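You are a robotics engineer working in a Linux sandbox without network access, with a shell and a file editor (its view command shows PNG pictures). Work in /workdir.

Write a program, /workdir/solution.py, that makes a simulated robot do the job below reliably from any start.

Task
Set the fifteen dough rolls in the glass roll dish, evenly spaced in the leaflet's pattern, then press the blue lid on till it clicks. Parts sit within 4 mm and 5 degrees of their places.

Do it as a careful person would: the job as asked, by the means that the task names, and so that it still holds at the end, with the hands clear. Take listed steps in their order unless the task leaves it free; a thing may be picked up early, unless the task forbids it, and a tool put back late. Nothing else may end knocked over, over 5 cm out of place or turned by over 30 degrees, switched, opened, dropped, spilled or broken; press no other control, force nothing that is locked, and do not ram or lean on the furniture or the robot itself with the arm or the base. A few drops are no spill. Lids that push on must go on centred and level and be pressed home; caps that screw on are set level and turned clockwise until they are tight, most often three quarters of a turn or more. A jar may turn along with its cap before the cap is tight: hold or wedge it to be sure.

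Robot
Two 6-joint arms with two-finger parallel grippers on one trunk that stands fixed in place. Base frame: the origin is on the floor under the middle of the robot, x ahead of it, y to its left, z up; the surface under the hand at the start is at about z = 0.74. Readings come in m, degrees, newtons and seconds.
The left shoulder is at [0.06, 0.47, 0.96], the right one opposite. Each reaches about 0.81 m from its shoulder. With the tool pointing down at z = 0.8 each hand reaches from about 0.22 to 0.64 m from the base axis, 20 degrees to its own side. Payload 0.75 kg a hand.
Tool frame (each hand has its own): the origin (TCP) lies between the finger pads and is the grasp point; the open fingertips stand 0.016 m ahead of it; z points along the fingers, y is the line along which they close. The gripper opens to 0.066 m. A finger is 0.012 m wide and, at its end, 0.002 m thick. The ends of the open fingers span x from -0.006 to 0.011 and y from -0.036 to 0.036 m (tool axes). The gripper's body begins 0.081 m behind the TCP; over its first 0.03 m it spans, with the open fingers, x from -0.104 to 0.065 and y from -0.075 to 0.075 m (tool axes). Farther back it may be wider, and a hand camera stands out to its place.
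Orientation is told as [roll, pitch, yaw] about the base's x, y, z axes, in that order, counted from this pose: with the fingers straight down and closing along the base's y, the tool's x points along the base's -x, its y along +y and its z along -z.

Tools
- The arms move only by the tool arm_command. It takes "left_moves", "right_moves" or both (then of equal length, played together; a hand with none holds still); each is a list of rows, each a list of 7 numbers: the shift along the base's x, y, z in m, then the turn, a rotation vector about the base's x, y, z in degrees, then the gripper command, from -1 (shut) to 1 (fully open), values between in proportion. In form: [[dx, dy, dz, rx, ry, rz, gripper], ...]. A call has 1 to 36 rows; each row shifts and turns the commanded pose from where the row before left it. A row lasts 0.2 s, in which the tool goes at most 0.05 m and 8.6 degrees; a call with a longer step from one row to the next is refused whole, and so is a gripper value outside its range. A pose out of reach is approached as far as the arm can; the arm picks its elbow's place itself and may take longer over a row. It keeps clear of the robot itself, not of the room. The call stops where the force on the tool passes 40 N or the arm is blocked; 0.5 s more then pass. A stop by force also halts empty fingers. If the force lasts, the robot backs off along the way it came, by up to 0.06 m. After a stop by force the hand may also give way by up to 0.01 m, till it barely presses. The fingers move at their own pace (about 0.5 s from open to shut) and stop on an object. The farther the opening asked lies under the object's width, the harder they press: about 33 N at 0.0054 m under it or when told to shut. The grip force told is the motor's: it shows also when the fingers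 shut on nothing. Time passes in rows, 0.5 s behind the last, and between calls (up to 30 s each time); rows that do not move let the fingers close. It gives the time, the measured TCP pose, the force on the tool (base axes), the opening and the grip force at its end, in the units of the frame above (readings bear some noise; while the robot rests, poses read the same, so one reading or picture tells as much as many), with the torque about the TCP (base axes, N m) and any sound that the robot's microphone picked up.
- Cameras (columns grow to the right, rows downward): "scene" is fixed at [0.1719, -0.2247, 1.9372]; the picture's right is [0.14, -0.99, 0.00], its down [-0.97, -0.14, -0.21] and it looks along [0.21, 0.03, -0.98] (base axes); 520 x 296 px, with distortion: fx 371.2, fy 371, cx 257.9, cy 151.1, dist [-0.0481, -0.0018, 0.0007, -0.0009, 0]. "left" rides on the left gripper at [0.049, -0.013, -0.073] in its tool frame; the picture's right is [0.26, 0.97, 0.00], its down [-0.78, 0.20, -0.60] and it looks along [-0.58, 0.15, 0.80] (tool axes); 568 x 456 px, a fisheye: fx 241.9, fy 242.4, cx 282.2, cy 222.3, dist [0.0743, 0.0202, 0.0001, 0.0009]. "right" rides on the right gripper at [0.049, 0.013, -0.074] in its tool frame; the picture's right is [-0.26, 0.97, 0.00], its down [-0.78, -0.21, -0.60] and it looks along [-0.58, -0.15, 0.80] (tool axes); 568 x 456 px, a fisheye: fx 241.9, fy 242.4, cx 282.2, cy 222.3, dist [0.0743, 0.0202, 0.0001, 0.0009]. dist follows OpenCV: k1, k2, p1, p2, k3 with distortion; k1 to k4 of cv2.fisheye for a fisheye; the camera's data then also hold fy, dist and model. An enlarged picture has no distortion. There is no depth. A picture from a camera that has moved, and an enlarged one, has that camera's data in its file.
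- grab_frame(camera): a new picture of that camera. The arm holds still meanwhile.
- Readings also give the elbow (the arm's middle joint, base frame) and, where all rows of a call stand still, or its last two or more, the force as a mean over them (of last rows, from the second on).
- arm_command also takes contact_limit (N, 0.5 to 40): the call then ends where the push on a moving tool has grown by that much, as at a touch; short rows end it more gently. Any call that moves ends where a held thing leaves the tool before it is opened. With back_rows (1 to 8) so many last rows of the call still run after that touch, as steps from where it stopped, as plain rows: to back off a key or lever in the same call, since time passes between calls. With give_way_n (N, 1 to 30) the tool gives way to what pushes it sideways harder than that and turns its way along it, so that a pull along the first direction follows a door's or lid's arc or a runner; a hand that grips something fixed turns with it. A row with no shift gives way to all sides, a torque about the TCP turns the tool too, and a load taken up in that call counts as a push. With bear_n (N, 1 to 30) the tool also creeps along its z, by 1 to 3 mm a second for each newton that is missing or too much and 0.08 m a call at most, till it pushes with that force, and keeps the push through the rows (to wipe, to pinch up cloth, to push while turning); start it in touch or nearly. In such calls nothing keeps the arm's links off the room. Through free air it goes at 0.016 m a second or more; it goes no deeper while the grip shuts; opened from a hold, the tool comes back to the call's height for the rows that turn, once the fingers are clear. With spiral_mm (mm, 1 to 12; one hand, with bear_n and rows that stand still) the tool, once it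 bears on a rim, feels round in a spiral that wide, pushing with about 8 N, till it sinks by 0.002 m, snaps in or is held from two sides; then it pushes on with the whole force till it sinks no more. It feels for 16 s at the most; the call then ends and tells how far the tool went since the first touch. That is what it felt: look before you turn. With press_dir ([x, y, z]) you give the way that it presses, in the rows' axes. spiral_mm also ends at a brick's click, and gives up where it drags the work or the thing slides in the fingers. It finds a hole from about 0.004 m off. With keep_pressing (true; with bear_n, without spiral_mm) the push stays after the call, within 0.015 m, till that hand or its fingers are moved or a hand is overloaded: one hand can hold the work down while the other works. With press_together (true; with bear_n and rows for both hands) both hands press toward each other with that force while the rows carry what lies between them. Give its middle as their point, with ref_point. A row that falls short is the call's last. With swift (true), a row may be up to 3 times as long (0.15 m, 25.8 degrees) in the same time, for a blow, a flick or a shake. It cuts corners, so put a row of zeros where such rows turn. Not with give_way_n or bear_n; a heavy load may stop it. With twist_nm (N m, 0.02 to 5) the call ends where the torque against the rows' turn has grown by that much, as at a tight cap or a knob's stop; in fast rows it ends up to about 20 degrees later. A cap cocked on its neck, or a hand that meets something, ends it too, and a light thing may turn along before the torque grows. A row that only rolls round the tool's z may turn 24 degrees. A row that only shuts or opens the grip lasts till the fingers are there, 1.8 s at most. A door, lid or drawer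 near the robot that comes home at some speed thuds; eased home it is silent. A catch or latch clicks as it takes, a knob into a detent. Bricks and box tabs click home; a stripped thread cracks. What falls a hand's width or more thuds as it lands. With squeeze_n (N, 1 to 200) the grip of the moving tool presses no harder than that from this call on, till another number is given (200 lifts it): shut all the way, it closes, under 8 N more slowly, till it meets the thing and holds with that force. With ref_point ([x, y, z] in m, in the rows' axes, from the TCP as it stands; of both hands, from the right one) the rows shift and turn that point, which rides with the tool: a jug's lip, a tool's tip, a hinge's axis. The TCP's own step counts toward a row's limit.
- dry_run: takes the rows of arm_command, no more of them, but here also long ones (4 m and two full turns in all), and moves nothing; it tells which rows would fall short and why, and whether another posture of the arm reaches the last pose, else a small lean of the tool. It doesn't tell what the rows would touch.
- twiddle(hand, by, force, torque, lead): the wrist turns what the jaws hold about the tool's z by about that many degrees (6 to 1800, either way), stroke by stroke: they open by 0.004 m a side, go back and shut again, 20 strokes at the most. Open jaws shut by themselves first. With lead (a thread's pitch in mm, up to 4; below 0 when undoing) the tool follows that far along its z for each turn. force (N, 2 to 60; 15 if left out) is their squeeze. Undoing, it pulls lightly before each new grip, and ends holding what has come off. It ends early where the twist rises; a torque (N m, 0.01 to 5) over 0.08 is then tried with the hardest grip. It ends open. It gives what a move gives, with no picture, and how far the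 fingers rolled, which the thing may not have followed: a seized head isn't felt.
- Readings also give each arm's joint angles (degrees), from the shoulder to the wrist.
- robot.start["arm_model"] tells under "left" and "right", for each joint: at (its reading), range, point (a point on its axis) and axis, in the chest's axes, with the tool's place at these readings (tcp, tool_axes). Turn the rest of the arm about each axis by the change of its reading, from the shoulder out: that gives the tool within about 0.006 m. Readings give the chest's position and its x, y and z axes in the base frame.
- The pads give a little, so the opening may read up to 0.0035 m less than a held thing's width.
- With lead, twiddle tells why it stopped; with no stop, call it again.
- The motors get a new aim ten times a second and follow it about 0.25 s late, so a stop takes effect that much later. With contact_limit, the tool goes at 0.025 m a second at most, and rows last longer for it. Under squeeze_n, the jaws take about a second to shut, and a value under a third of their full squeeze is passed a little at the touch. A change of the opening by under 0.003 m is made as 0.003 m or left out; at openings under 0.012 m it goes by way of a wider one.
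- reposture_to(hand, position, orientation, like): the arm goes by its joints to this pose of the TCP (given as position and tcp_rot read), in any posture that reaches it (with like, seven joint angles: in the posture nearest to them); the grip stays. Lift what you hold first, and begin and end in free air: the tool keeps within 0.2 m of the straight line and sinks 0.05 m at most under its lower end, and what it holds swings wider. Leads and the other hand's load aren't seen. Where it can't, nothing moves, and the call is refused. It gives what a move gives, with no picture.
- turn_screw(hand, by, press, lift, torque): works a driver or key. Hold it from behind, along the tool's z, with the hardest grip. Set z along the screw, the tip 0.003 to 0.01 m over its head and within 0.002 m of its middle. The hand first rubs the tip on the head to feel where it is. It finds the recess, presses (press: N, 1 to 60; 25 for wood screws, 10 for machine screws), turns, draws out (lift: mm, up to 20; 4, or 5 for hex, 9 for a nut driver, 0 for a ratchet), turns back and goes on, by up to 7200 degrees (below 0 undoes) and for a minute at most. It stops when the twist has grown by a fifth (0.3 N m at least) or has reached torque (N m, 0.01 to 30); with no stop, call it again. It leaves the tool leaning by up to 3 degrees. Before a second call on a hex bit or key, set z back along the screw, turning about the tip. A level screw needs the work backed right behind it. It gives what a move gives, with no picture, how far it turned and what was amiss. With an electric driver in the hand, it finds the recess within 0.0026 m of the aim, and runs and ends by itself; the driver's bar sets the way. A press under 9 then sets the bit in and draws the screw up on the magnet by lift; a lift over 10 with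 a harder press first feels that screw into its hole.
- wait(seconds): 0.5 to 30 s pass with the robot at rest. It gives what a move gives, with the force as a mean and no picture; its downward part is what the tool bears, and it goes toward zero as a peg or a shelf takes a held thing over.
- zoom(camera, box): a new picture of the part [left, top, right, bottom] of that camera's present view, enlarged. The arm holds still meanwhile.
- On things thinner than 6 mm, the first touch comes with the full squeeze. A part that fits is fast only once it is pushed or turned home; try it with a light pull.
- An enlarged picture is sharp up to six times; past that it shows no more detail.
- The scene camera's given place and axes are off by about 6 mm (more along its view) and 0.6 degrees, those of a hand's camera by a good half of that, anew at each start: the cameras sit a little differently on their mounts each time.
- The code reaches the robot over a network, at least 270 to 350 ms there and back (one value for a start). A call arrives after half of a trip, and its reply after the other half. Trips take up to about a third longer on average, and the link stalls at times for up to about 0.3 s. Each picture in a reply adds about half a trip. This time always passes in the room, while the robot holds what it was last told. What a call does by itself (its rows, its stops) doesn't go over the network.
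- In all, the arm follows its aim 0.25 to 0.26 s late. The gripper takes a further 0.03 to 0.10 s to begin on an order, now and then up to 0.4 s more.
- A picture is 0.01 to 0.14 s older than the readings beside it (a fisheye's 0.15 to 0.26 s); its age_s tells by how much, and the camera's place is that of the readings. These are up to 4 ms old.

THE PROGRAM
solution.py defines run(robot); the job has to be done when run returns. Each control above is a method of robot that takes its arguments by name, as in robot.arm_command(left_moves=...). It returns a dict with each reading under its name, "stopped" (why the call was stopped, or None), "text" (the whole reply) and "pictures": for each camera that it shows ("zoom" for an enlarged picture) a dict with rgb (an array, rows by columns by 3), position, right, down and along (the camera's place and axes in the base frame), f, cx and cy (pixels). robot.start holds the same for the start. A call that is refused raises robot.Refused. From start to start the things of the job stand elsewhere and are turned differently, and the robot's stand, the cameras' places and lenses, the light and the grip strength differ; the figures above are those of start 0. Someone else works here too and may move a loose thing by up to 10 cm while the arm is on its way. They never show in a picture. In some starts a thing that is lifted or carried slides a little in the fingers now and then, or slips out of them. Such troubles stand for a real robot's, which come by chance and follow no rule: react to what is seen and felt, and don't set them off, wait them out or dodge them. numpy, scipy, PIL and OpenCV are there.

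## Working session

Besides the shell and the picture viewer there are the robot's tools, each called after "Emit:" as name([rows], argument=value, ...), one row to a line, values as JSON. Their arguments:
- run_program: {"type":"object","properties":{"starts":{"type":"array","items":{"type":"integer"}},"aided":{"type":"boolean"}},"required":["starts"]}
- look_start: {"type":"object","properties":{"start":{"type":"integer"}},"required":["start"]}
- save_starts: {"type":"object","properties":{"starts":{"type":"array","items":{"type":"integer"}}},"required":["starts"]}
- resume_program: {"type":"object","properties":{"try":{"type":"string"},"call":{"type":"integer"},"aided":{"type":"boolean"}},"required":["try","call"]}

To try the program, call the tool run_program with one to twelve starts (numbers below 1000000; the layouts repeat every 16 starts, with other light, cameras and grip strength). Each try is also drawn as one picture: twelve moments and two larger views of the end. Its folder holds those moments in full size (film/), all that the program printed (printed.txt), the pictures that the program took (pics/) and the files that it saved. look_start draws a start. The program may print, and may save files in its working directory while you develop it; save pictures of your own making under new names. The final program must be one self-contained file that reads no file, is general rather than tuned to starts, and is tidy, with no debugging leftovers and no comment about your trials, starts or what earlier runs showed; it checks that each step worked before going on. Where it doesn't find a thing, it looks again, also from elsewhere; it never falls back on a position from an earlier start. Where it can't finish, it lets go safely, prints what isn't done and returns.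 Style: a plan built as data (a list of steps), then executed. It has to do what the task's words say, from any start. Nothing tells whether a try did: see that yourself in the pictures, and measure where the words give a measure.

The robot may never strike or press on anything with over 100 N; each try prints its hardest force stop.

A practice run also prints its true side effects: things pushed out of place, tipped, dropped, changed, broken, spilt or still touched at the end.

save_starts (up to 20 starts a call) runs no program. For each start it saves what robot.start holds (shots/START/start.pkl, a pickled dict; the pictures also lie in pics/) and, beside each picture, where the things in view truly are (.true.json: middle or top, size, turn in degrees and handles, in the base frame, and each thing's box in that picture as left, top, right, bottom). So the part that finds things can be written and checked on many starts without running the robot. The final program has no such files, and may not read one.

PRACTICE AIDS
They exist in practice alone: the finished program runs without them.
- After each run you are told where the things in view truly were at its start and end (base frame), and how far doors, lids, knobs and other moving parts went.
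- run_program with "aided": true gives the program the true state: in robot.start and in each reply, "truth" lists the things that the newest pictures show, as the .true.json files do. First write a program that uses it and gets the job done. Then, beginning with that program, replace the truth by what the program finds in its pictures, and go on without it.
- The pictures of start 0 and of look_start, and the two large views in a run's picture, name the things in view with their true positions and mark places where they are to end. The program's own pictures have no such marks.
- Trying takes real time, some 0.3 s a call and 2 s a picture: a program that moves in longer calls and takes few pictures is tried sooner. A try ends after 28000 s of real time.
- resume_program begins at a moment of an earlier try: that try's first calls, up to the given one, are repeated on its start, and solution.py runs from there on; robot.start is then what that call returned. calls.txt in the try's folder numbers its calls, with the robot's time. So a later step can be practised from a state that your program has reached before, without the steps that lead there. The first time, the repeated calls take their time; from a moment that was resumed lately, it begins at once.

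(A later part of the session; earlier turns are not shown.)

```bash
cd /workdir; cat src/p1_arm.py src/p2_view.py src/p3_find.py
```

```text
"""Set fifteen dough rolls in the glass dish in the leaflet's pattern and press the lid on.

Lengths are in metres and angles in radians. Points are in the base frame, levelled on the
table. A pose is the vector [x, y, z, lean about x, lean about y, spin].
"""
import itertools
from collections import namedtuple
from contextlib import suppress
from dataclasses import dataclass
from functools import partial

import cv2
import numpy as np
from scipy import ndimage
from scipy.optimize import linear_sum_assignment
from scipy.spatial.transform import Rotation

DOWN = np.diag([-1.0, 1.0, -1.0])
UP = np.array([0.0, 0.0, 1.0])
OPEN = 0.066
FINGERTIP = 0.016

TABLE = 0.74
BOARD_TOP = TABLE + 0.012
DISH_RIM = TABLE + 0.055
DISH_DEPTH = 0.05
RADIUS = 0.022  # a roll is a ball of this radius, cut flat at FOOT below its centre
FOOT = 0.014
SEEDS = 0.009  # a poppy roll is dark from this far above its centre


class Trouble(Exception):
    """A step could not be done."""


# ---------------------------------------------------------------- geometry

def turn(vector):
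    return cv2.Rodrigues(np.asarray(vector, float))[0]


def turn_vector(matrix):
    return Rotation.from_matrix(matrix).as_rotvec()


def unit(vectors):
    return vectors / (np.linalg.norm(vectors, axis=-1, keepdims=True) + 1e-12)


def distance(one, other):
    return np.linalg.norm(np.subtract(one, other), axis=-1)


def lattice(*spans):
    return np.stack(np.meshgrid(*spans, indexing="ij"), -1)


def attitude(pose):
    """The tool's axes, as columns, at a pose."""
    return turn([pose[3], pose[4], 0.0]) @ turn(UP * pose[5]) @ DOWN


def pose_of(axes, point, rough_spin):
    """The pose of a tool with these axes, with its spin within half a turn of the rough one."""
    lean = unit(np.cross(axes[:, 2], UP)) * np.arccos(np.clip(-axes[2, 2], -1, 1))
    spin = turn_vector(turn(-lean) @ axes @ DOWN)[2]
    return np.r_[point, lean[:2], spin + 2 * np.pi * np.round((rough_spin - spin) / (2 * np.pi))]


def in_degrees(x, y, z, lean_x=0.0, lean_y=0.0, spin=0.0):
    return np.r_[x, y, z, np.radians([lean_x, lean_y, spin])]


def shifted(pose, shift):
    return np.r_[pose[:3] + shift, pose[3:]]


# -------------------------------------------------------------------- arms

class Arm:
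    """One arm: its kinematics, the errors of its readings and the friction in its joints."""

    JOINTS = [0, 1, 3, 4, 5, 6]
    STICKING = np.radians([0.25, 1.35, 0.85, 0.35, 0.45, 0.35])
    SPARE = np.radians([8, 2, 18, 8, 5, 8])
    BY_WRIST, BY_ELBOW = [0, 1, 4], [0, 1, 2]  # the joints that make small corrections
    STILL = np.radians(0.02)
    SAG = 0.007

    def __init__(self, robot, hand):
        self.robot, self.hand = robot, hand
        model = robot.start["arm_model"][hand]
        chest = np.array(robot.start["chest axes"]).T
        origin = np.array(robot.start["chest position"])
        self.home = np.radians(model["at"])[self.JOINTS]
        self.limits = np.radians(model["range"])[self.JOINTS]
        self.origins = np.array(model["point"])[self.JOINTS] @ chest.T + origin
        self.axes = unit(np.array(model["axis"])[self.JOINTS] @ chest.T)
        self.home_point = chest @ model["tcp"] + origin
        self.home_axes = Rotation.from_matrix(chest @ np.array(model["tool_axes"]).T).as_matrix()
        self.shoulder = self.origins[1]
        self.side = np.sign(self.shoulder[1])
        self.offsets, self.mount = np.zeros(6), np.zeros(6)
        self.stand = np.eye(3), np.zeros(3)
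        self.opening, self.heard = OPEN, ""
        self.barred = []  # postures that the arm was sent to and did not get to
        self.load, self.load_axis = None, None  # what the fingers hold, and a held roll's axis in the tool frame
        self.read(robot.start)
        self.order = self.solve(DOWN, self.tool()[1] + UP * self.SAG, self.joints)
        self.lag_up, self.lag_down = (self.order - self.joints + sign * self.STICKING / 2 for sign in (1, -1))

    def chain(self, joints, stand=(np.eye(3), np.zeros(3))):
        """The tool's axes and place, and each joint's place and axis."""
        (rotation, shift), origins, axes = stand, [], []
        for origin, axis, angle in zip(self.origins, self.axes, joints - self.home):
            origins.append(rotation @ origin + shift)
            axes.append(rotation @ axis)
            step = turn(axes[-1] * angle)
            rotation, shift = step @ rotation, step @ (shift - origins[-1]) + origins[-1]
        return rotation @ self.home_axes, rotation @ self.home_point + shift, np.array(origins), np.array(axes)

    def solve(self, axes, point, joints):
        """The joint angles near `joints` at which the readings would show the tool so, or None."""
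        for _ in range(25):
            now_axes, now_point, origins, joint_axes = self.chain(joints)
            error = np.r_[point - now_point, turn_vector(axes @ now_axes.T)]
            if np.abs(error).max() < 1e-5:
                return joints
            jacobian = np.r_[np.cross(joint_axes, now_point - origins).T, joint_axes.T]
            step = np.linalg.lstsq(jacobian, error, rcond=None)[0]
            joints = joints + step / max(1.0, np.abs(step).max() / 0.4)
        return None

    def joints_at(self, pose, near=None):
        """The joint readings at which the tool truly has this pose, or None."""
        if near is None:
            way = pose[:2] - self.shoulder[:2]
            heading = -self.side * np.arctan2(way[1], way[0])
            near = np.array([heading, 0.3, 1.5, 0.0, 1.3, heading + self.side * pose[5]])
        rotation, shift = self.stand
        joints = self.solve(rotation.T @ attitude(pose), (pose[:3] - shift) @ rotation, near + self.offsets)
        return None if joints is None else joints - self.offsets

    def reaches(self, pose):
        joints = self.joints_at(pose)
        if joints is None or any(np.abs(joints - barred).max() < np.radians(15) for barred in self.barred):
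            return False
        within = (joints > self.limits[:, 0] + self.SPARE) & (joints < self.limits[:, 1] - self.SPARE)
        return within.all() and joints[4] > 0.45 and abs(joints[3]) < 0.9

    def read(self, reply):
        rough = np.radians(reply[self.hand + "_joint angles"])[self.JOINTS]
        axes = Rotation.from_euler("xyz", reply[self.hand + "_tcp_rot"], degrees=True).as_matrix() @ DOWN
        fine = self.solve(axes, np.array(reply[self.hand + "_position"]), rough)
        self.joints = rough if fine is None else fine
        self.width = reply[self.hand + "_width"]
        self.heard += str(reply.get("heard", ""))

    def tool(self):
        """Where the tool truly is: its axes and its place."""
        return self.chain(self.joints + self.offsets, self.stand)[:2]

    def pose(self):
        return pose_of(*self.tool(), self.side * (self.joints[5] - self.joints[0]))

    def send(self, orders, way=0.0, **options):
        """Play commanded joint angles as rows, and learn how the joints trail them; `way` is how they go last."""
        before = self.joints
        for first in range(0, len(orders), 36):
            path = [self.chain(order)[:2] for order in [self.order] + orders[first:first + 36]]
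            rows = [np.r_[end - start, np.degrees(turn_vector(after @ axes.T)), 2 * self.opening / OPEN - 1]
                    for (axes, start), (after, end) in zip(path, path[1:])]
            try:
                reply = self.robot.arm_command(**{self.hand + "_moves": np.round(rows, 6).tolist()}, **options)
            except self.robot.Refused as refusal:
                raise Trouble(f"a move of the {self.hand} arm was refused: {refusal}") from None
            self.read(reply)
            self.order = orders[first + len(rows) - 1]
            if reply["stopped"] or "out of reach" in reply["text"]:
                self.order = self.joints + (self.lag_up + self.lag_down) / 2
                if not reply["stopped"]:
                    self.barred.append(orders[-1])
                raise Trouble(f"a move of the {self.hand} arm ended early: {reply['stopped'] or 'out of reach'}")
        lag, moved = self.order - self.joints, np.degrees(self.joints - before)
        slid = np.abs(moved) > np.where(moved * way > 0, 0.12, 0.6)
        rose, fell = slid & (way > self.STILL), slid & (way < -self.STILL)
        self.lag_up = np.where(rose, lag, np.where(fell, lag + self.STICKING, np.maximum(self.lag_up, lag)))
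        self.lag_down = np.where(fell, lag, np.where(rose, lag - self.STICKING, np.minimum(self.lag_down, lag)))

    def lag_toward(self, way, lag):
        """How far each command must lead its joint for the joint to go this way; still joints keep `lag`."""
        return np.where(np.abs(way) < self.STILL, lag, np.where(way > 0, self.lag_up, self.lag_down))

    def move(self, *poses, pace=0.03, rest=1):
        """Go through the poses on straight lines; `pace` is the mean length of a row."""
        start, joints, lag, way, orders = self.pose(), self.joints, self.order - self.joints, np.zeros(6), []
        for pose in poses:
            change = pose - start
            count = int(max(np.linalg.norm(change[:3]) / pace, np.linalg.norm(change[3:]) / np.radians(5.5))) + 2
            for part in np.arange(1, count + 1) / count:
                ahead = self.joints_at(start + change * (part - 0.05 * np.sin(2 * np.pi * part)), joints)
                if ahead is None:
                    raise Trouble(f"the {self.hand} hand cannot reach {np.round(pose[:3], 3)}")
                way = np.where(np.abs(ahead - joints) < self.STILL, way, ahead - joints)
                lag = lag + np.clip(self.lag_toward(way, lag) - lag, -0.012, 0.012)
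                joints, orders = ahead, orders + [ahead + lag]
            start = pose
        self.send(orders + orders[-1:] * rest, way)

    def trim(self, point, across=0.0009, upright=0.001, tries=9):
        """Nudge the tool against its friction till it is at the point; only three nudges may go down."""
        downward = 0
        for _ in range(tries):
            _, now, origins, axes = self.chain(self.joints + self.offsets, self.stand)
            error = point - now
            error[2] *= abs(error[2]) > upright and (error[2] > 0 or downward < 3)
            downward += error[2] < 0
            if np.linalg.norm(error[:2]) < across and not error[2]:
                break
            way, levers = np.zeros(6), np.cross(axes, now - origins)
            by_wrist = 2.5 * abs(np.linalg.det(levers[self.BY_WRIST])) > abs(np.linalg.det(levers[self.BY_ELBOW]))
            joints = self.BY_WRIST if by_wrist else self.BY_ELBOW
            way[joints] = np.linalg.solve(levers[joints].T, error)
            way /= max(1.0, np.abs(way).max() / np.radians(2))
            self.send([self.joints + way + self.lag_toward(way, self.order - self.joints)] * 3, way)
        if distance(point, self.tool()[1]) > 0.003 + max(across, upright):
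            raise Trouble(f"the {self.hand} hand does not get to {np.round(point, 3)}")

    def set_fingers(self, opening, **options):
        self.opening = opening
        self.send([self.order] * 2, **options)

    def look(self):
        return View(self.robot.grab_frame(camera=self.hand)["pictures"][self.hand], self)


# ---------------------------------------------------------------- pictures

def finger_slices(width, margin=0.0):
    """Outlines across both fingers, from tip to root, in the tool frame: [finger, slice, point, xyz]."""
    back = np.r_[np.linspace(0.0, 0.066, 12), 0.08, 0.097][:, None]
    half = np.minimum(0.0065 + 0.33 * back, 0.029) + margin
    inner, outer = 0.07 * back - margin, np.minimum(0.0025 + 0.37 * back, 0.022) + margin
    across = np.tile(np.linspace(-1, 1, 5), 2)
    outside = np.repeat([False, True], 5)
    depth = FINGERTIP - back + margin * (back == 0) + 0 * across
    finger = np.stack([0.001 + half * across, width / 2 + np.where(outside, outer, inner), depth], -1)
    return np.array([finger, finger * [1, -1, 1]])


class View:
    """A picture from a hand's fisheye camera, with the camera's true place."""

    def __init__(self, picture, arm):
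        self.rgb, self.arm, self.joints, self.width = picture["rgb"], arm, arm.joints, arm.width
        self.tone = cv2.GaussianBlur(np.log(self.rgb.astype(np.float32) + 20), (0, 0), 0.8)
        self.focal = np.array([picture["f"], picture.get("fy", picture["f"])])
        self.middle = np.array([picture["cx"], picture["cy"]])
        self.bend = np.r_[picture["dist"][3::-1], 1.0]
        axes, point = arm.chain(arm.joints)[:2]
        told = Rotation.from_matrix(np.array([picture[name] for name in ("right", "down", "along")]).T)
        self.on_tool = axes.T @ told.as_matrix(), axes.T @ (picture["position"] - point)
        self.settle()

    def placed(self, offsets, mount):
        axes, point = self.arm.chain(self.joints + offsets, self.arm.stand)[:2]
        return axes @ turn(mount[:3]) @ self.on_tool[0], point + axes @ (self.on_tool[1] + mount[3:])

    def settle(self, margin=0.002):
        """Take over the arm's calibration, and mark the pixels that show neither gripper nor lens rim."""
        self.axes, self.position = self.placed(self.arm.offsets, self.arm.mount)
        self.tool_axes, self.tool_point = self.arm.chain(self.joints + self.arm.offsets, self.arm.stand)[:2]
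        height, width = self.rgb.shape[:2]
        rays = self.rays(np.stack(np.meshgrid(np.arange(0, width, 4) + 1.5, np.arange(0, height, 4) + 1.5), -1))
        clear = (rays @ self.axes[:, 2] > 0.47) & (rays @ self.tool_axes[:, 2] > 0.2)
        self.clear = cv2.resize(clear.astype(np.uint8), (width, height), interpolation=cv2.INTER_NEAREST)
        self.clear[[0, 1, -2, -1]] = self.clear[:, [0, 1, -2, -1]] = 0
        for finger in self.project(finger_slices(self.width, margin) @ self.tool_axes.T + self.tool_point):
            for pair in zip(finger, finger[1:]):
                cv2.fillConvexPoly(self.clear, cv2.convexHull(np.vstack(pair).round().astype(np.int32)), 0)

    def project(self, points):
        local = (points - self.position) @ self.axes
        off_axis = np.hypot(local[..., 0], local[..., 1]) + 1e-12
        angle = np.arctan2(off_axis, local[..., 2])
        scale = angle * np.polyval(self.bend, angle ** 2) / off_axis
        return local[..., :2] * scale[..., None] * self.focal + self.middle

    def rays(self, pixels):
        flat = (pixels - self.middle) / self.focal
        angles = np.linspace(0.0, 1.6, 400)
        angle = np.interp(np.linalg.norm(flat, axis=-1), angles * np.polyval(self.bend, angles ** 2), angles)
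        return np.concatenate([unit(flat) * np.sin(angle)[..., None], np.cos(angle)[..., None]], -1) @ self.axes.T

    def sample(self, image, points):
        """The image's values where the points show, and whether they do show."""
        pixels = self.project(points).astype(np.float32).reshape(-1, points.shape[-2], 2)
        values = cv2.remap(image, pixels, None, cv2.INTER_LINEAR)
        seen = cv2.remap(self.clear, pixels, None, cv2.INTER_NEAREST) > 0
        return values.reshape(points.shape[:-1] + image.shape[2:]), seen.reshape(points.shape[:-1])

    def slopes(self, image, points, normals, steps):
        """How the image changes per pixel along each normal, and where that can be seen."""
        values, seen = self.sample(image, points[:, None] + normals[:, None] * steps[:, None])
        pixels_per_step = (steps[1] - steps[0]) * self.focal[0] / distance(points, self.position)
        slopes = np.gradient(values, axis=1).T / pixels_per_step
        return (slopes * seen.T).T, seen


# ------------------------------------------------------------- calibration

def match_features(views):
    """Features that two views share: the views' numbers, and the rays in each camera's own axes."""
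    sift, features, matches = cv2.SIFT_create(nfeatures=800, contrastThreshold=0.012), {}, []
    for number, view in enumerate(views):
        view.settle(margin=0.006)
        spots, looks = sift.detectAndCompute(cv2.cvtColor(view.rgb, cv2.COLOR_RGB2GRAY), view.clear)
        if len(spots) >= 10:
            pixels = np.array([spot.pt for spot in spots]) - 0.25
            features[number] = view.rays(pixels) @ view.axes, unit(np.sqrt(looks)).astype(np.float32)
    for (first, one), (second, other) in itertools.combinations(features.items(), 2):
        gaps = 1 - one[1] @ other[1].T
        best, (nearest, runner_up) = gaps.argmin(1), np.partition(gaps, 1, axis=1)[:, :2].T
        good = (nearest < 0.55 * runner_up) & (gaps.argmin(0)[best] == np.arange(len(best)))
        matches.append(np.c_[np.tile([first, second], (good.sum(), 1)), one[0][good], other[0][best[good]]])
    matches = np.vstack(matches)
    return matches[:, :2].astype(int), matches[:, 2:].reshape(-1, 2, 3)


def levelling(points):
    """The turn and shift that lay the plane of most points, the floury board's top, level at its height."""
    points = points[np.abs(points[:, 2] - BOARD_TOP) < 0.02]
    if len(points) < 100:
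        raise Trouble("too little of the board was seen to level the arms on it")
    middle = np.median(points, axis=0)
    points = points[distance(points, middle) < 0.22]
    terms, heights = np.c_[points[:, :2] - middle[:2], np.ones(len(points))], points[:, 2] - middle[2]
    plane = np.zeros(3)
    for scale in np.geomspace(0.005, 0.0015, 15):
        weights = np.exp(-((heights - terms @ plane) / scale) ** 2 / 2)
        plane = np.linalg.solve(terms.T * weights @ terms, terms.T @ (weights * heights))
    rotation = turn([-plane[1], plane[0], 0.0])
    return rotation, np.r_[middle[:2], BOARD_TOP] - rotation @ (middle + UP * plane[2])


def calibrate(arms, views):
    """Find the joints' zero errors and the cameras' mounts that make matched rays meet.

    Returns the points in which the rays meet.
    """
    for arm in arms:
        arm.stand = np.eye(3), np.zeros(3)
    pairs, rays = match_features(views)
    spread = np.tile(np.r_[np.radians([2, 1, 1, 4, 3, 0.7]), [0.008] * 3, [0.004] * 3], len(arms))

    def lines(values):
        errors = dict(zip(arms, (values * spread).reshape(-1, 2, 6)))
        axes, places = map(np.array, zip(*(view.placed(*errors[view.arm]) for view in views)))
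        return np.einsum("mkij,mkj->mki", axes[pairs], rays), places[pairs]

    def misses(values):
        ways, places = lines(values)
        normals = np.cross(ways, unit(places[:, 1] - places[:, 0])[:, None])
        miss = (normals[:, 0] * ways[:, 1]).sum(1) / np.sqrt((normals ** 2).sum((1, 2)) + 1e-4)
        return miss * views[0].focal[0]

    values, prior = np.zeros(len(spread)), np.eye(len(spread))
    for scale in (12, 8, 5, 3, 2, 1.2, 0.8, 0.5, 0.4, 0.4, 0.4, 0.4):
        miss = misses(values)
        slopes = np.array([misses(values + 1e-3 * step) - miss for step in prior]).T / 1e-3
        weights = 1 / (1 + (miss / (2 * scale)) ** 2) ** 2 / scale ** 2 / 20
        values -= np.linalg.solve(slopes.T * weights @ slopes + prior, slopes.T @ (weights * miss) + values)
    good = np.abs(misses(values)) < 0.6
    if good.mean() < 0.4:
        raise Trouble("the hands' pictures do not agree with each other")
    ways, places = lines(values)
    normal = np.cross(ways[:, 0], ways[:, 1])
    size = np.linalg.norm(normal, axis=1) + 1e-9
    reach = (np.cross(places[:, 1] - places[:, 0], ways[:, 1]) * normal).sum(1) / size ** 2
    points = (places[:, 0] + ways[:, 0] * reach[:, None])[good & (reach > 0.1) & (size > 0.15)]
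    stand = levelling(points)
    for arm, (offsets, mount) in zip(arms, (values * spread).reshape(-1, 2, 6)):
        arm.offsets, arm.mount, arm.stand = offsets, mount, stand
    for view in views:
        view.settle()
    return points @ stand[0].T + stand[1]


# ---------------------------------------------------------- outline fitting

class Edges:
    """Edge strengths at even steps across an outline, one row for each of its points."""

    def __init__(self, strengths, steps):
        self.strengths, self.steps = strengths, steps

    def under(self, offsets):
        """The strength at each point when the points lie at these offsets."""
        where = np.clip((offsets - self.steps[0]) / (self.steps[1] - self.steps[0]), 0, len(self.steps) - 1.001)
        rows, index = np.arange(len(self.strengths)), where.astype(int)
        low, high = self.strengths[rows, index], self.strengths[rows, index + 1]
        return low + (high - low) * (where - index)

    def settle(self, slopes, spread, change, base=0.0, pull_from=0.002):
        """The change near `change` that draws the outline onto its edges; `spread` bounds it softly."""
        for scale in pull_from * np.array([1.0, 0.75, 0.5, 0.5, 0.35, 0.35, 0.35]):
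            gaps = (self.steps - (base + slopes @ change)[:, None]) / scale
            pull = np.maximum(self.strengths, 0) ** 3 * np.exp(-gaps ** 2 / 2)
            targets = pull @ self.steps / (pull.sum(1) + 1e-9) - base
            weights = pull.max(1) / 0.002 ** 2
            scaled = slopes * spread
            change = spread * np.linalg.solve(scaled.T * weights @ scaled + np.eye(len(spread)),
                                              scaled.T @ (weights * targets))
        return change


# ------------------------------------------------------------------- rolls

def roll_outline(normals, sights, axes, level=-FOOT):
    """How far from the centre, along each normal, lies the silhouette of a roll's part above this level."""
    upward, tipped = axes @ normals.T, np.abs(axes @ sights.T)
    cut = np.arctan2(tipped, upward) - np.arccos(level / np.maximum(RADIUS * np.hypot(upward, tipped), abs(level)))
    return RADIUS * np.cos(np.where(upward < level / RADIUS, cut, 0.0))


def facing(view, centre, count):
    """Directions all round the line of sight to a point, and that line's own direction."""
    sight = unit(centre - view.position)
    side = unit(np.cross(sight, view.axes[:, 1]))
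    angles = np.linspace(0, 2 * np.pi, count, endpoint=False)[:, None]
    return np.cos(angles) * side + np.sin(angles) * np.cross(sight, side), sight


def roll_edges(views, centre, span=0.012):
    """The edges round a roll's silhouettes, with the outward normal and the line of sight of each."""
    steps = RADIUS + np.arange(-span, span + 1e-6, 0.0005)
    strengths, normals, sights = [np.zeros((0, len(steps)))], [np.zeros((0, 3))], [np.zeros((0, 3))]
    for view in views:
        tip = RADIUS / distance(centre, view.position)
        if not 0.04 < tip < 0.5:
            continue
        round_it, sight = facing(view, centre, 36)
        outward = round_it * np.sqrt(1 - tip ** 2) - tip * sight
        slopes, seen = view.slopes(view.tone, np.tile(centre, (36, 1)), outward, steps)
        shown = seen[:, np.abs(steps - RADIUS) < 0.003].all(1)
        if shown.sum() >= 10:
            size = np.linalg.norm(2.5 * slopes - 1.5 * slopes.mean(-1, keepdims=True), axis=-1)
            size = ndimage.gaussian_filter1d(size[shown], 1.0, axis=1)
            strengths.append(size / (size.max(1, keepdims=True) + 0.03))
            normals.append(outward[shown])
            sights.append(unit(centre + RADIUS * outward[shown] - view.position))
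    return Edges(np.vstack(strengths), steps), np.vstack(normals), np.vstack(sights)


def fit_roll(views, centre, search=0.006, rise=0.006, axis=UP, kind=None):
    """Lay a roll on its silhouettes: its centre, how well they match, and how many full rings were seen."""
    spread, seeded = np.array([search, search, rise]), kind == "poppy"
    grid = lattice(*(np.linspace(-size, size, 9) if size > 0.0015 else [0.0] for size in spread)).reshape(-1, 3)
    for span, changes in ((0.007 + 1.5 * search, grid), (0.008, np.zeros((1, 3)))):
        edges, normals, sights = roll_edges(views, centre, span + 0.004 * seeded)
        if not len(normals):
            return centre, 0.0, 0.0
        base, crown = roll_outline(normals, sights, axis), seeded & (sights @ axis < -0.3)
        base = np.r_[base, roll_outline(normals[crown], sights[crown], axis, SEEDS)]
        edges.strengths, normals = (np.r_[rows, rows[crown]] for rows in (edges.strengths, normals))
        scores = edges.under(base + changes @ normals.T).mean(1) - 0.08 * distance(changes / spread, 0)
        change = edges.settle(normals, spread, changes[scores.argmax()], base)
        centre = centre + change
    offsets = base + normals @ change
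    contrast = edges.under(offsets) - (edges.under(offsets - 0.004) + edges.under(offsets + 0.004)) / 2
    return centre, contrast.mean(), len(sights) / 36


def fit_axis(views, centre, least_tilt):
    """The direction from a roll's flat foot to its crown, by where the silhouettes fall short of a ball's."""
    axes = unit(lattice(*[np.linspace(-1, 1, 7) + 0.01] * 3).reshape(-1, 3))
    axes = axes[axes[:, 2] < np.cos(least_tilt)]
    changes = lattice(*[np.linspace(-0.004, 0.004, 5)] * 2, [-0.002, 0.0, 0.002]).reshape(-1, 3)
    edges, normals, sights = roll_edges(views, centre, 0.014)
    outlines = roll_outline(normals, sights, axes)
    scores = np.max([edges.under(outlines + normals @ change).mean(1) for change in changes], axis=0)
    return unit(np.exp((scores - scores.max()) / 0.004) * (axes @ axes[scores.argmax()] > 0.7) @ axes)


def roll_candidates(views, count=70):
    """Places where many edges of the pictures could belong to one roll's silhouette, likeliest first."""
    corner, cell, shape = np.array([0.16, -0.9]), 0.003, (190, 490)
    levels = TABLE + FOOT + np.array([0.0, 0.006, 0.012, 0.019, 0.026, 0.035, 0.045, 0.055])
    votes = np.zeros((len(levels),) + shape)
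    for view in views:
        tone = 2.5 * view.tone - 1.5 * view.tone.mean(-1, keepdims=True)
        slopes = [cv2.Sobel(tone, cv2.CV_32F, *way, scale=1 / 8) for way in ((1, 0), (0, 1))]
        strongest = np.hypot(*slopes).argmax(-1)[..., None]
        slopes = [np.take_along_axis(slope, strongest, -1)[..., 0] for slope in slopes]
        edges = cv2.Canny(*((1000 * slope).astype(np.int16) for slope in slopes), 15, 30, L2gradient=True)
        rows, columns = np.nonzero(edges * view.clear)
        pixels, along = np.c_[columns, rows], np.c_[-slopes[1][rows, columns], slopes[0][rows, columns]]
        rays = view.rays(pixels)
        normals = unit(np.cross(rays, view.rays(pixels + unit(along))))
        for (number, level), sign in itertools.product(enumerate(levels), (1, -1)):
            starts = view.position + sign * RADIUS * normals
            reach = (level - starts[:, 2]) / np.minimum(rays[:, 2], -1e-3)
            cells = np.round((starts[:, :2] + reach[:, None] * rays[:, :2] - corner) / cell).astype(int)
            good = (reach < 0.45) & (cells >= 0).all(1) & (cells < shape).all(1)
            np.add.at(votes[number], tuple(cells[good].T), reach[good])
    votes = ndimage.gaussian_filter(votes, (0, 1, 1)) - ndimage.gaussian_filter(votes, (0, 4, 4))
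    peaks = np.argwhere(votes == ndimage.maximum_filter(votes, (7, 9, 9)))
    peaks = peaks[np.argsort(-votes[tuple(peaks.T)])[:count]]
    return np.c_[corner + cell * peaks[:, 1:], levels[peaks[:, 0]]]
```

```bash
cd /workdir; cat src/p4_rims.py src/p5_scene.py src/p6_plan.py
```

```text
# ----------------------------------------------------- board, dish and lid

CELL = 0.003


@dataclass
class Placement:
    """Where a flat thing is: its axes, with x along its length, and its middle."""

    axes: np.ndarray
    middle: np.ndarray

    @property
    def yaw(self):
        return np.arctan2(self.axes[1, 0], self.axes[0, 0])

    def changed(self, change):
        return Placement(turn(change[3:]) @ self.axes, self.middle + change[:3])

    def local(self, points):
        return (points - self.middle) @ self.axes

    def world(self, points):
        return points @ self.axes.T + self.middle


def from_above(views, height, measure):
    """Points all over the table at this height, and the mean there of what `measure` makes of the pictures."""
    ground = lattice(np.arange(0.05, 0.85, CELL), np.arange(-1.1, 0.6, CELL), [height])[:, :, 0]
    total, count = 0.0, 0.0
    for view in views:
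        values, seen = view.sample(np.float32(measure(view.tone)), ground)
        seen &= distance(ground, view.position) < 0.45
        total, count = total + values * seen, count + seen
    return ground, np.float32(total / (count + 1))


class Rim:
    """The outer edge of the board, the dish or the lid, which is brighter inside than outside in `shade`.

    A camera outside of it sees the edge's underside at `low`; any other sees its top at `high`,
    or higher by `arch` at the two ends.
    """

    def __init__(self, quarter, wider, low, high, shade, faint, arch=0.0):
        half = np.r_[quarter, quarter[::-1] * [-1, 1]]
        corners = np.r_[half, half[-2::-1] * [1, -1]]
        lengths = np.r_[0, np.cumsum(distance(corners[1:], corners[:-1]))]
        spots = np.linspace(0, lengths[-1], 160, endpoint=False)
        points = np.c_[np.interp(spots, lengths, corners[:, 0]), np.interp(spots, lengths, corners[:, 1]), 0 * spots]
        self.tangents = unit(np.roll(points, -1, 0) - np.roll(points, 1, 0))
        self.normals = np.cross(self.tangents, UP)
        self.points = points + wider * self.normals
        self.half = self.points.max(0)[:2]
        self.low, self.high = low, high + arch * np.abs(self.normals[:, 0])
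        self.shade, self.faint = np.float32(shade), faint

    def edges(self, views, placement, span):
        """The edges across the outline, and how each point moves across it as the thing shifts and turns."""
        steps = np.arange(-span, span + 1e-6, 0.0005)
        strengths, slopes = [np.zeros((0, len(steps)))], [np.zeros((0, 6))]
        for view in views:
            outside = ((placement.local(view.position) - self.points) * self.normals).sum(1) > 0
            points = placement.world(self.points + np.where(outside, self.low, self.high)[:, None] * UP)
            sight = points - view.position
            outward = unit(np.cross(sight, self.tangents @ placement.axes.T))
            rise, seen = view.slopes(view.tone @ self.shade, points, outward, steps)
            shown = seen[:, np.abs(steps) < 0.003].all(1) & (distance(sight, 0) < 0.45) & (unit(sight)[:, 2] < -0.3)
            drop = -ndimage.gaussian_filter1d(rise, 1.0, axis=1)
            strengths.append((drop / (np.abs(drop).max(1, keepdims=True) + self.faint))[shown])
            slopes.append(np.c_[outward, np.cross(points - placement.middle, outward)][shown])
        return Edges(np.vstack(strengths), steps), np.vstack(slopes)

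    def fit(self, views, placement, search=0.006, rise=0.0005, tilt=0.0005):
        """Lay the outline on its edges: the placement, how well they match, and how many full outlines were seen."""
        spread = np.array([search, search, rise, tilt, tilt, search / 0.2])
        for span, grid in ((0.006 + 2 * search, np.linspace(-1, 1, 9)), (0.006, [0.0])):
            edges, slopes = self.edges(views, placement, span)
            if not len(slopes):
                return placement, 0.0, 0.0
            changes = lattice(grid, grid, [0], [0], [0], grid).reshape(-1, 6) * spread
            change = changes[edges.under(changes @ slopes.T).mean(1).argmax()]
            change = edges.settle(slopes, spread, change, pull_from=max(span / 9, 0.002))
            placement = placement.changed(change)
        return placement, edges.under(slopes @ change).mean(), len(slopes) / len(self.points)

    def find(self, views, height):
        """Search the whole table for the thing standing level at this height."""
        def sharpened(tone):
            shade = tone @ self.shade
            return np.tanh((shade - cv2.GaussianBlur(shade, (0, 0), 4)) / self.faint / 3)

        (ground, detail), finds = from_above(views, height, sharpened), []
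        for yaw in np.radians(np.arange(0, 180, 2)):
            axes, stencil = turn(UP * yaw), np.zeros((151, 151), np.float32)
            for sign in (1, -1):
                cells = np.round((self.points - sign * CELL * self.normals) @ axes.T / CELL).astype(int) + 75
                np.add.at(stencil, (cells[:, 0], cells[:, 1]), sign)
            match = cv2.filter2D(detail, -1, stencil, borderType=cv2.BORDER_CONSTANT)
            finds.append((match.max(), Placement(axes, ground.reshape(-1, 3)[match.argmax()])))
        return self.fit(views, max(finds, key=lambda find: find[0])[1], rise=0.002, tilt=0.003)


BOARD_QUARTER = np.array([(180.5, 0), (180.5, 112.5)]) / 1000
DISH_QUARTER = np.array([(196.7, 0), (196.2, 15), (195.2, 30), (193, 46), (189.5, 62), (185.4, 76), (179.2, 88.5),
                         (173, 96.2), (160.3, 107.2), (154.3, 112), (145.8, 116.3), (135, 118.7), (120, 119)]) / 1000
BOARD = Rim(BOARD_QUARTER, wider=0.0, low=-0.012, high=0.0, shade=[1.0, 0.0, -1.0], faint=0.03)
DISH = Rim(DISH_QUARTER, wider=0.0, low=-0.0015, high=0.0, shade=[0.3, 0.4, 0.3], faint=0.012)
LID = Rim(DISH_QUARTER, wider=0.006, low=0.002, high=0.010, shade=[-1.0, 0.0, 1.0], faint=0.03, arch=0.0037)


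def fit_lid(views, lid, search):
    """Lay the lid's outline on its edges, from a guess that may be off by `search` and tilted to match."""
    while search > 0.006:
        lid = LID.fit(views, lid, search, rise=search / 2, tilt=4 * search)[0]
        search /= 1.5
    return LID.fit(views, lid, rise=0.003, tilt=0.02)


def find_lid(views):
    """Search for the lid, wherever it lies or leans, starting from the largest blue patch."""
    ground, blue = from_above(views, TABLE + 0.03, lambda tone: tone @ LID.shade > 0.35)
    patches, count = ndimage.label(blue > 0.4)
    if not count:
        return None, 0.0, 0.0
    patch = ground[patches == np.bincount(patches.flat)[1:].argmax() + 1]
    middle, _, angle = box = cv2.minAreaRect(np.float32(patch[:, :2]))
    yaw = np.radians(angle + 90 * (box[1][1] > box[1][0]))
    return fit_lid(views, Placement(turn(UP * yaw), np.r_[middle, TABLE + 0.02]), 0.04)


def located(name, fit, least_match=0.4):
    placement, match, outlines = fit
    if match < least_match or outlines < 0.15:
        raise Trouble(f"the {name} was not found")
    return placement


# ----------------------------------------------------------------- leaflet

GRID = lattice(np.arange(-2, 3), np.arange(-1, 2), [0]).reshape(-1, 3)
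PITCH_ON_LEAFLET = np.array([0.0531, 0.0589, 0.0])
PITCH_IN_DISH = np.array([0.058, 0.064, 0.0])


def beside_box(points, half, corner=0.0):
    """How far points lie outside of a rectangle with round corners, seen from above."""
    beyond = np.abs(points[..., :2]) - half + corner
    return distance(np.maximum(beyond, 0), 0) + np.minimum(beyond.max(-1), 0) - corner


def leaflet_plane(points):
    """The plane in which most of the points above the back of the table lie."""
    points = points[np.all((points > [0.5, -0.8, 0.8]) & (points < [1.0, 0.5, 1.05]), axis=1)]
    if len(points) < 20:
        raise Trouble("the leaflet was not seen")
    triples = points[np.random.default_rng(0).integers(len(points), size=(400, 3))]
    normals = unit(np.cross(triples[:, 1] - triples[:, 0], triples[:, 2] - triples[:, 0]))
    near = np.abs(np.einsum("kij,kj->ki", points - triples[:, :1], normals)) < 0.003
    points = points[near[np.argmax(near.sum(1) * (np.abs(normals[:, 0]) > 0.5))]]
    normal = np.linalg.svd(points - points.mean(0), full_matrices=False)[2][2]
    normal *= -np.sign(normal[0])
    right = unit(np.cross(UP, normal))
    return Placement(np.c_[right, np.cross(normal, right), normal], points.mean(0))


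def read_leaflet(views, points):
    """The leaflet's placement, at the middle of its drawing, and the kind that it shows at each GRID place."""
    plane, cell = leaflet_plane(points), 0.0015
    sheet = plane.world(lattice(np.arange(-250, 251) * cell, np.arange(-200, 201) * cell, [0])[:, :, 0])
    total, weight = 0.0, 1e-6
    for view in views:
        tone, seen = view.sample(view.tone, sheet)
        sight = view.position - sheet
        worth = (seen * np.maximum(unit(sight) @ plane.axes[:, 2], 0) / distance(sight, 0))[..., None] ** 4
        total, weight = total + tone * worth, weight + worth
    picture = np.float32(total / weight)

    def from_discs(spots):
        return distance(spots[..., None, :], GRID * PITCH_ON_LEAFLET)

    spots = lattice(np.arange(-105, 106) * cell, np.arange(-75, 76) * cell, [0])[:, :, 0]
    lines = np.minimum(np.abs(beside_box(spots, [0.145, 0.099], 0.03)), np.abs(from_discs(spots).min(-1) - 0.02))
    ink = np.tanh((cv2.GaussianBlur(picture[..., 2], (0, 0), 3) - picture[..., 2]) / 0.05)
    match = cv2.matchTemplate(ink, np.float32(np.exp(-(lines / 0.002) ** 2)), cv2.TM_CCOEFF_NORMED)
    if match.max() < 0.3:
        raise Trouble("the leaflet's drawing was not made out")
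    row, column = np.unravel_index(match.argmax(), match.shape)
    drawing, kinds = picture[row:row + spots.shape[0], column:column + spots.shape[1]], []
    for gaps in np.moveaxis(from_discs(spots), -1, 0):
        red, green, _ = np.median(drawing[gaps < 0.012], 0) - np.median(drawing[np.abs(gaps - 0.028) < 0.003], 0)
        kinds.append("white" if green > -0.3 else "rye" if red - green > 0.2 else "poppy")
    return Placement(plane.axes, sheet[row + 105, column + 75]), kinds


# ------------------------------------------------------------------- scene

# Brightness, red over green, green over blue (all against the grey table) and speckle.
LOOKS = {"white": [(0.69, 0.05, 0.19, 0.02)], "rye": [(0.06, 0.26, 0.26, 0.02)], "poppy": [(0.10, 0.06, 0.09, 0.10)]}
LOOKS_SPREAD = np.array([0.15, 0.05, 0.05, 0.025])


def appearance(views, centre):
    """How a roll at this centre looks, in the terms of LOOKS, in the views that show it best."""
    table = lattice(np.arange(0.22, 0.66, 0.01), np.arange(-0.7, 0.4, 0.01), [TABLE])[:, :, 0]
    looks = []
    for view in sorted(views, key=lambda view: distance(centre, view.position) - unit(view.position - centre)[2]):
        disc = centre + facing(view, centre, 24)[0] * np.linspace(0.004, 0.018, 6)[:, None, None]
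        tone, seen = view.sample(view.tone, disc)
        if seen.mean() > 0.6 and len(looks) < 3:
            ground, shown = view.sample(view.tone, table)
            ground = ground[shown & (distance(table, view.position) < 0.5)]
            greyest = np.argsort(np.ptp(ground, axis=1))[:len(ground) // 2 + 1]
            red, green, blue = tone[seen].mean(0) - np.median(ground[greyest], axis=0)
            grain = 0.003 * view.focal[0] / distance(centre, view.position)
            speckle = np.abs(view.tone[..., 1] - cv2.GaussianBlur(view.tone[..., 1], (0, 0), grain))
            looks.append([green, red - green, green - blue, view.sample(speckle, disc)[0][seen].mean()])
    return np.median(looks, axis=0) if looks else np.full(4, 9.0)


def unlikeness(look, kind):
    return distance((look - np.array(LOOKS[kind])) / LOOKS_SPREAD, 0).min()


@dataclass(eq=False)
class Roll:
    kind: str
    centre: np.ndarray
    axis: np.ndarray


class Scene:
    """All that lies on the table, as found in a set of views."""

    DISH_OPENING = [0.159, 0.1075]
    STAND_FRONT, STAND_TOP = 0.184, 0.837
    LID_SEAT = -0.011  # the height of the closed lid's skirt over the dish's rim
    TOLERANCE = 0.0024

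    def __init__(self, views, points):
        self.leaflet, self.pattern = read_leaflet(views, points)
        self.board = located("board", BOARD.find(views, BOARD_TOP))
        self.dish = located("dish", DISH.find(views, DISH_RIM))
        self.lid = located("lid", find_lid(views))
        self.rolls = []

    def find_rolls(self, views):
        """Take the best round things for the rolls, with as many of each kind as the pattern has."""
        self.rolls, found, costs = [], [], []
        fits = [fit_roll(views, fit_roll(views, centre)[0]) for centre in roll_candidates(views, 45)]
        for centre, match, rings in sorted(fits, key=lambda fit: -fit[1] * min(fit[2], 3)):
            sunk = centre[2] < self.ground(centre) + FOOT - 0.0035 or self.clearance(centre, under_flange=True) < 0.008
            if match > 0.14 and rings > 1 and not sunk and all(distance(centre, other) > 0.035 for other in found):
                look = appearance(views, centre)
                unlike = np.array([unlikeness(look, kind) for kind in self.pattern])
                if not self.upright(centre):  # the underside of a roll does not tell its kind
                    unlike = unlike.min() + 0.05 * unlike
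                found.append(centre)
                costs.append(np.minimum(unlike - 10 * match, 4))
        for row, column in zip(*linear_sum_assignment(np.reshape(costs, (-1, len(self.pattern))))):
            if costs[row][column] < 4:
                self.rolls.append(Roll(self.pattern[column], found[row], UP))
        for roll in self.rolls:
            if not self.upright(roll.centre):
                roll.axis = fit_axis(views, roll.centre, np.radians(55 if self.lies_free(roll) else 10))
            roll.centre = fit_roll(views, roll.centre, axis=roll.axis, kind=roll.kind)[0]

    def place(self, number):
        """Where the centre of the roll with this number in the pattern belongs; the leaflet's right is -y."""
        way = -np.sign(self.dish.axes[1, 0])
        return self.dish.world(way * GRID[number] * PITCH_IN_DISH + UP * (FOOT - DISH_DEPTH))

    def seat(self):
        """The placement of the lid when it is closed."""
        return Placement(self.dish.axes, self.dish.world(UP * self.LID_SEAT))

    def off_place(self, roll, number):
        return distance(roll.centre[:2], self.place(number)[:2])

    def settled(self):
        """The rolls that sit as they should, by their numbers in the pattern."""
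        return {number: roll for number, kind in enumerate(self.pattern) for roll in self.rolls
                if roll.kind == kind and self.upright(roll.centre) and self.off_place(roll, number) < self.TOLERANCE}

    def vacant(self, roll):
        """The numbers of the places for this roll's kind at which no other roll is in the way."""
        return [number for number, kind in enumerate(self.pattern) if kind == roll.kind
                and all(self.off_place(other, number) > 0.048 for other in self.rolls if other is not roll)]

    def in_dish(self, points):
        return beside_box(self.dish.local(points), self.DISH_OPENING) < 0

    def ground(self, points):
        """The height of what a roll would stand on: the table, the board or the dish's floor."""
        sag = np.interp(points[..., 1], [self.dish.middle[1], self.board.middle[1]], [self.dish.middle[2] - DISH_RIM, 0])
        floor = points[..., 2] - self.dish.local(points)[..., 2] - DISH_DEPTH
        on_board = beside_box(self.board.local(points), BOARD.half) < 0
        return np.select([self.in_dish(points), on_board], [floor, BOARD_TOP], TABLE + sag)

    def upright(self, centre):
        """Only on its flat foot does a roll have its centre so low."""
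        return centre[2] < self.ground(centre) + FOOT + 0.004

    def lies_free(self, roll):
        """Whether a roll has nothing to lean on; such a roll is either upright or tipped over far."""
        by_the_board = -0.012 < beside_box(self.board.local(roll.centre), BOARD.half) < 0.026
        return not by_the_board and self.clearance(roll.centre + UP * 0.006, but=roll) > 0.027

    def clearance(self, points, but=None, under_flange=False):
        """How far points are from everything but one roll or the lid; the ground counts as 6 mm lower than it is.

        The room under the dish's flange counts as taken, unless it is asked for.
        """
        def block(beside, above):
            return np.where((beside > 0) & (above > 0), np.hypot(beside, above), np.maximum(beside, above))

        board, dish, lid, card = (thing.local(points) for thing in (self.board, self.dish, self.lid, self.leaflet))
        hollow = 0.31 * np.minimum(dish[..., 2], 0) - beside_box(dish, self.DISH_OPENING, 0.032)
        outside = beside_box(dish, DISH.half, 0.06)
        if under_flange:
            outside = np.minimum(-hollow - 0.006, block(outside, -dish[..., 2] - 0.005))
        gaps = [points[..., 2] - self.ground(points) + 0.006,
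                block(beside_box(board, BOARD.half), board[..., 2] + 0.006),
                block(np.maximum(outside, hollow), dish[..., 2]),
                block(beside_box(card - [0.055, -0.16, 0], [0.215, 0.305]), card[..., 2] - 0.002),
                block(points[..., 0] - self.STAND_FRONT, points[..., 2] - self.STAND_TOP)]
        if but is not self.lid:
            gaps += [block(beside_box(lid, LID.half, 0.06), lid[..., 2] - 0.027),
                     block(beside_box(lid, [0.048, 0.007]), lid[..., 2] - 0.052)]
        return np.min(gaps + [distance(points, roll.centre) - RADIUS for roll in self.rolls if roll is not but], axis=0)


# ------------------------------------------------------------------- grips

HELD = np.array([0.001, 0.0, 0.0095])  # a held roll's centre in the tool frame
PINCHED = lattice([-0.004, 0.001, 0.006], [0.0], [0.021]).reshape(-1, 3)  # the same at the very fingertips
TAKING, LEAVING, PINCHING = 0.056, 0.051, 0.049  # how far the fingers are open round a roll
HOVER, NEAR = 0.085, 0.04
LEANS = np.radians(np.arange(-42, 43, 7))
SLANTS = np.radians([0, -13, 13])
WRIST_TURNS = np.radians(np.arange(-162, 163, 6))
FIN = np.array([0.0, 0.0, 0.05])  # where the lid is held, in its own frame

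Grip = namedtuple("Grip", "cost pose held")


def hand_points(opening):
    """Points on the fingers, the gripper's body and the camera, in the tool frame."""
    rail = lattice([-0.036, 0.0, 0.036], np.linspace(-0.075, 0.075, 7), [-0.081])
    bracket = lattice(np.linspace(-0.104, -0.05, 4), [-0.025, 0.0, 0.025], [-0.081, -0.111])
    camera = lattice([0.04, 0.066], [-0.026, 0.0, 0.026], [-0.064])
    return np.vstack([part.reshape(-1, 3) for part in (finger_slices(opening), rail, bracket, camera)])


def holding(grip, centre, held=HELD):
    """The pose, turned as `grip` is, that puts a held roll's centre at this point."""
    return np.r_[centre - attitude(grip) @ held, grip[3:]]


def opening_for(scene, roll):
    """How far the fingers open to take a roll: between those that stand in the dish, no more than to leave one."""
    return LEAVING if scene.in_dish(roll.centre) and scene.upright(roll.centre) else TAKING


def rated_grips(scene, arm, roll, centre, opening, penalty=None, slant=0.0, held=HELD):
    """For each of LEANS, the cost and the pose of the best grip on a roll there.

    The fingers close level, or so far off level as `slant` says.
    """
    way, points, rated = centre - arm.shoulder, hand_points(opening), []
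    spins = np.arctan2(way[1], way[0]) + WRIST_TURNS
    for lean in LEANS:
        grips = (np.r_[centre, turn(UP * spin)[:2, :2] @ [slant, lean], spin] for spin in spins)
        poses = np.array([holding(grip, centre, held) for grip in grips])
        axes = np.array([attitude(pose) for pose in poses])
        stretch = distance(poses[:, :3] - 0.2 * axes[:, :, 2], arm.shoulder)
        hands = poses[:, None, :3] + points @ axes.swapaxes(1, 2)
        room = scene.clearance(hands, but=roll, under_flange=held is not HELD).min(1)
        costs = ((np.maximum(0.014 - room, 0) / 0.004) ** 2 + (np.maximum(stretch - 0.55, 0) / 0.025) ** 2
                 + (lean / 0.45) ** 2 + (WRIST_TURNS / 4) ** 2 + (penalty(axes) if penalty else 0))
        usable = (index for index in np.argsort(costs) if room[index] > -0.002 and stretch[index] < 0.6
                  and arm.reaches(poses[index]) and arm.reaches(shifted(poses[index], UP * HOVER)))
        best = next(usable, None)
        rated.append(Grip(np.inf, None, held) if best is None else Grip(costs[best], poses[best], held))
    return rated


def cheapest(grips):
    return min(grips, key=lambda grip: grip.cost)


def upright_carry(scene, arm, roll, goal):
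    """The cheapest pair of grips, both with the same lean, to take a roll and to leave it at the goal."""
    taking = rated_grips(scene, arm, roll, roll.centre, opening_for(scene, roll))
    leaving = rated_grips(scene, arm, roll, goal, LEAVING)
    return min(zip(taking, leaving), key=lambda pair: pair[0].cost + pair[1].cost)


def righting_grip(scene, arm, roll, passed):
    """The best grip from which a roll can be set on its foot; `passed` maps this hand's frame to the setting hand's."""
    def penalty(axes):
        gripped = roll.axis @ axes
        x, y, z = (gripped @ passed.T).T
        beyond_lean = np.maximum(np.abs(np.arctan2(x, -z)) - np.radians(21), 0)
        tilt = np.arccos(np.sqrt(1 - y ** 2) * np.cos(beyond_lean))
        return (tilt / 0.2) ** 2 + (gripped[:, 1] / 0.4) ** 4

    return cheapest(grip for slant in SLANTS
                    for grip in rated_grips(scene, arm, roll, roll.centre, opening_for(scene, roll), penalty, slant))


def setting_grip(scene, arm, goal):
    """The best grip in which to leave the held roll on its foot at the goal."""
    def penalty(axes):
        return (np.arccos(np.clip(axes[:, 2] @ arm.load_axis, -1, 1)) / 0.2) ** 2

    return cheapest(rated_grips(scene, arm, arm.load, goal, LEAVING, penalty))


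def pinch(scene, arm, roll):
    """The best grip on a roll with the very fingertips, which need less room."""
    return cheapest(grip for held in PINCHED for slant in SLANTS
                    for grip in rated_grips(scene, arm, roll, roll.centre, PINCHING, slant=slant, held=held))


def way_out(scene, arm, roll):
    """The level shift of the hand and its pinched roll that meets nothing and gains the roll most room for a grip."""
    shifts = lattice(*[np.linspace(-0.05, 0.05, 17)] * 2, [0.0]).reshape(-1, 3)
    ring = np.array([turn(UP * angle)[0] for angle in np.linspace(0, 2 * np.pi, 16, endpoint=False)])
    axes, point = arm.tool()
    moving = np.vstack([point + hand_points(arm.width) @ axes.T, roll.centre + RADIUS * ring - UP * 0.01])
    present = np.minimum(scene.clearance(moving, but=roll, under_flange=True), 0.002) - 0.001
    for part in 0.15, 0.3, 0.5, 0.75, 1.0:
        room = scene.clearance(moving + part * shifts[:, None], but=roll, under_flange=True)
        shifts = shifts[(room > present).all(1)]
    fingers = np.concatenate([0.033 * ring[:, None], 0.049 * ring[:, None] + UP * 0.04], axis=1)
    room = scene.clearance(roll.centre + shifts[:, None, None] + fingers, but=roll).min(2)
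    room = np.minimum(room[:, :8], room[:, 8:])
    stretch = distance((roll.centre + shifts)[:, :2], arm.shoulder[:2])
    return shifts[np.argmax(room.max(1) + room.mean(1) - 0.1 * distance(shifts, 0) - np.maximum(stretch - 0.6, 0))]


def free_spot(scene, roll, arms):
    """A roomy spot on the board for a roll's centre, as well within the reach of these arms as may be."""
    spots = scene.board.world(lattice(np.linspace(-0.15, 0.15, 31), np.linspace(-0.085, 0.085, 18), [0]).reshape(-1, 3))
    spots[:, 2] = BOARD_TOP + FOOT
    apart = np.min([distance(spots, other.centre) if other is not roll else 1 + 0 * spots[:, 0]
                    for other in scene.rolls], axis=0)
    inside = -beside_box(scene.board.local(spots), BOARD.half)
    stretch = np.max([distance(spots[:, :2], arm.shoulder[:2]) for arm in arms], axis=0)
    shortfalls = [(0.085 - apart) / 0.012, (0.06 - inside) / 0.03, (stretch - 0.53) / 0.04, (0.32 - spots[:, 0]) / 0.06]
    return spots[np.argmin((np.maximum(shortfalls, 0) ** 2).sum(0) + 1000 * (apart < 0.055))]


def lid_grip(lid, above=0.0):
    """The pose that takes the lid by the middle of its fin, or one so far above it."""
    spin = (lid.yaw + np.radians(60)) % np.pi - np.radians(60)
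    return pose_of(lid.axes @ turn(UP * (spin - lid.yaw)) @ DOWN, lid.world(FIN + UP * above), spin)
```

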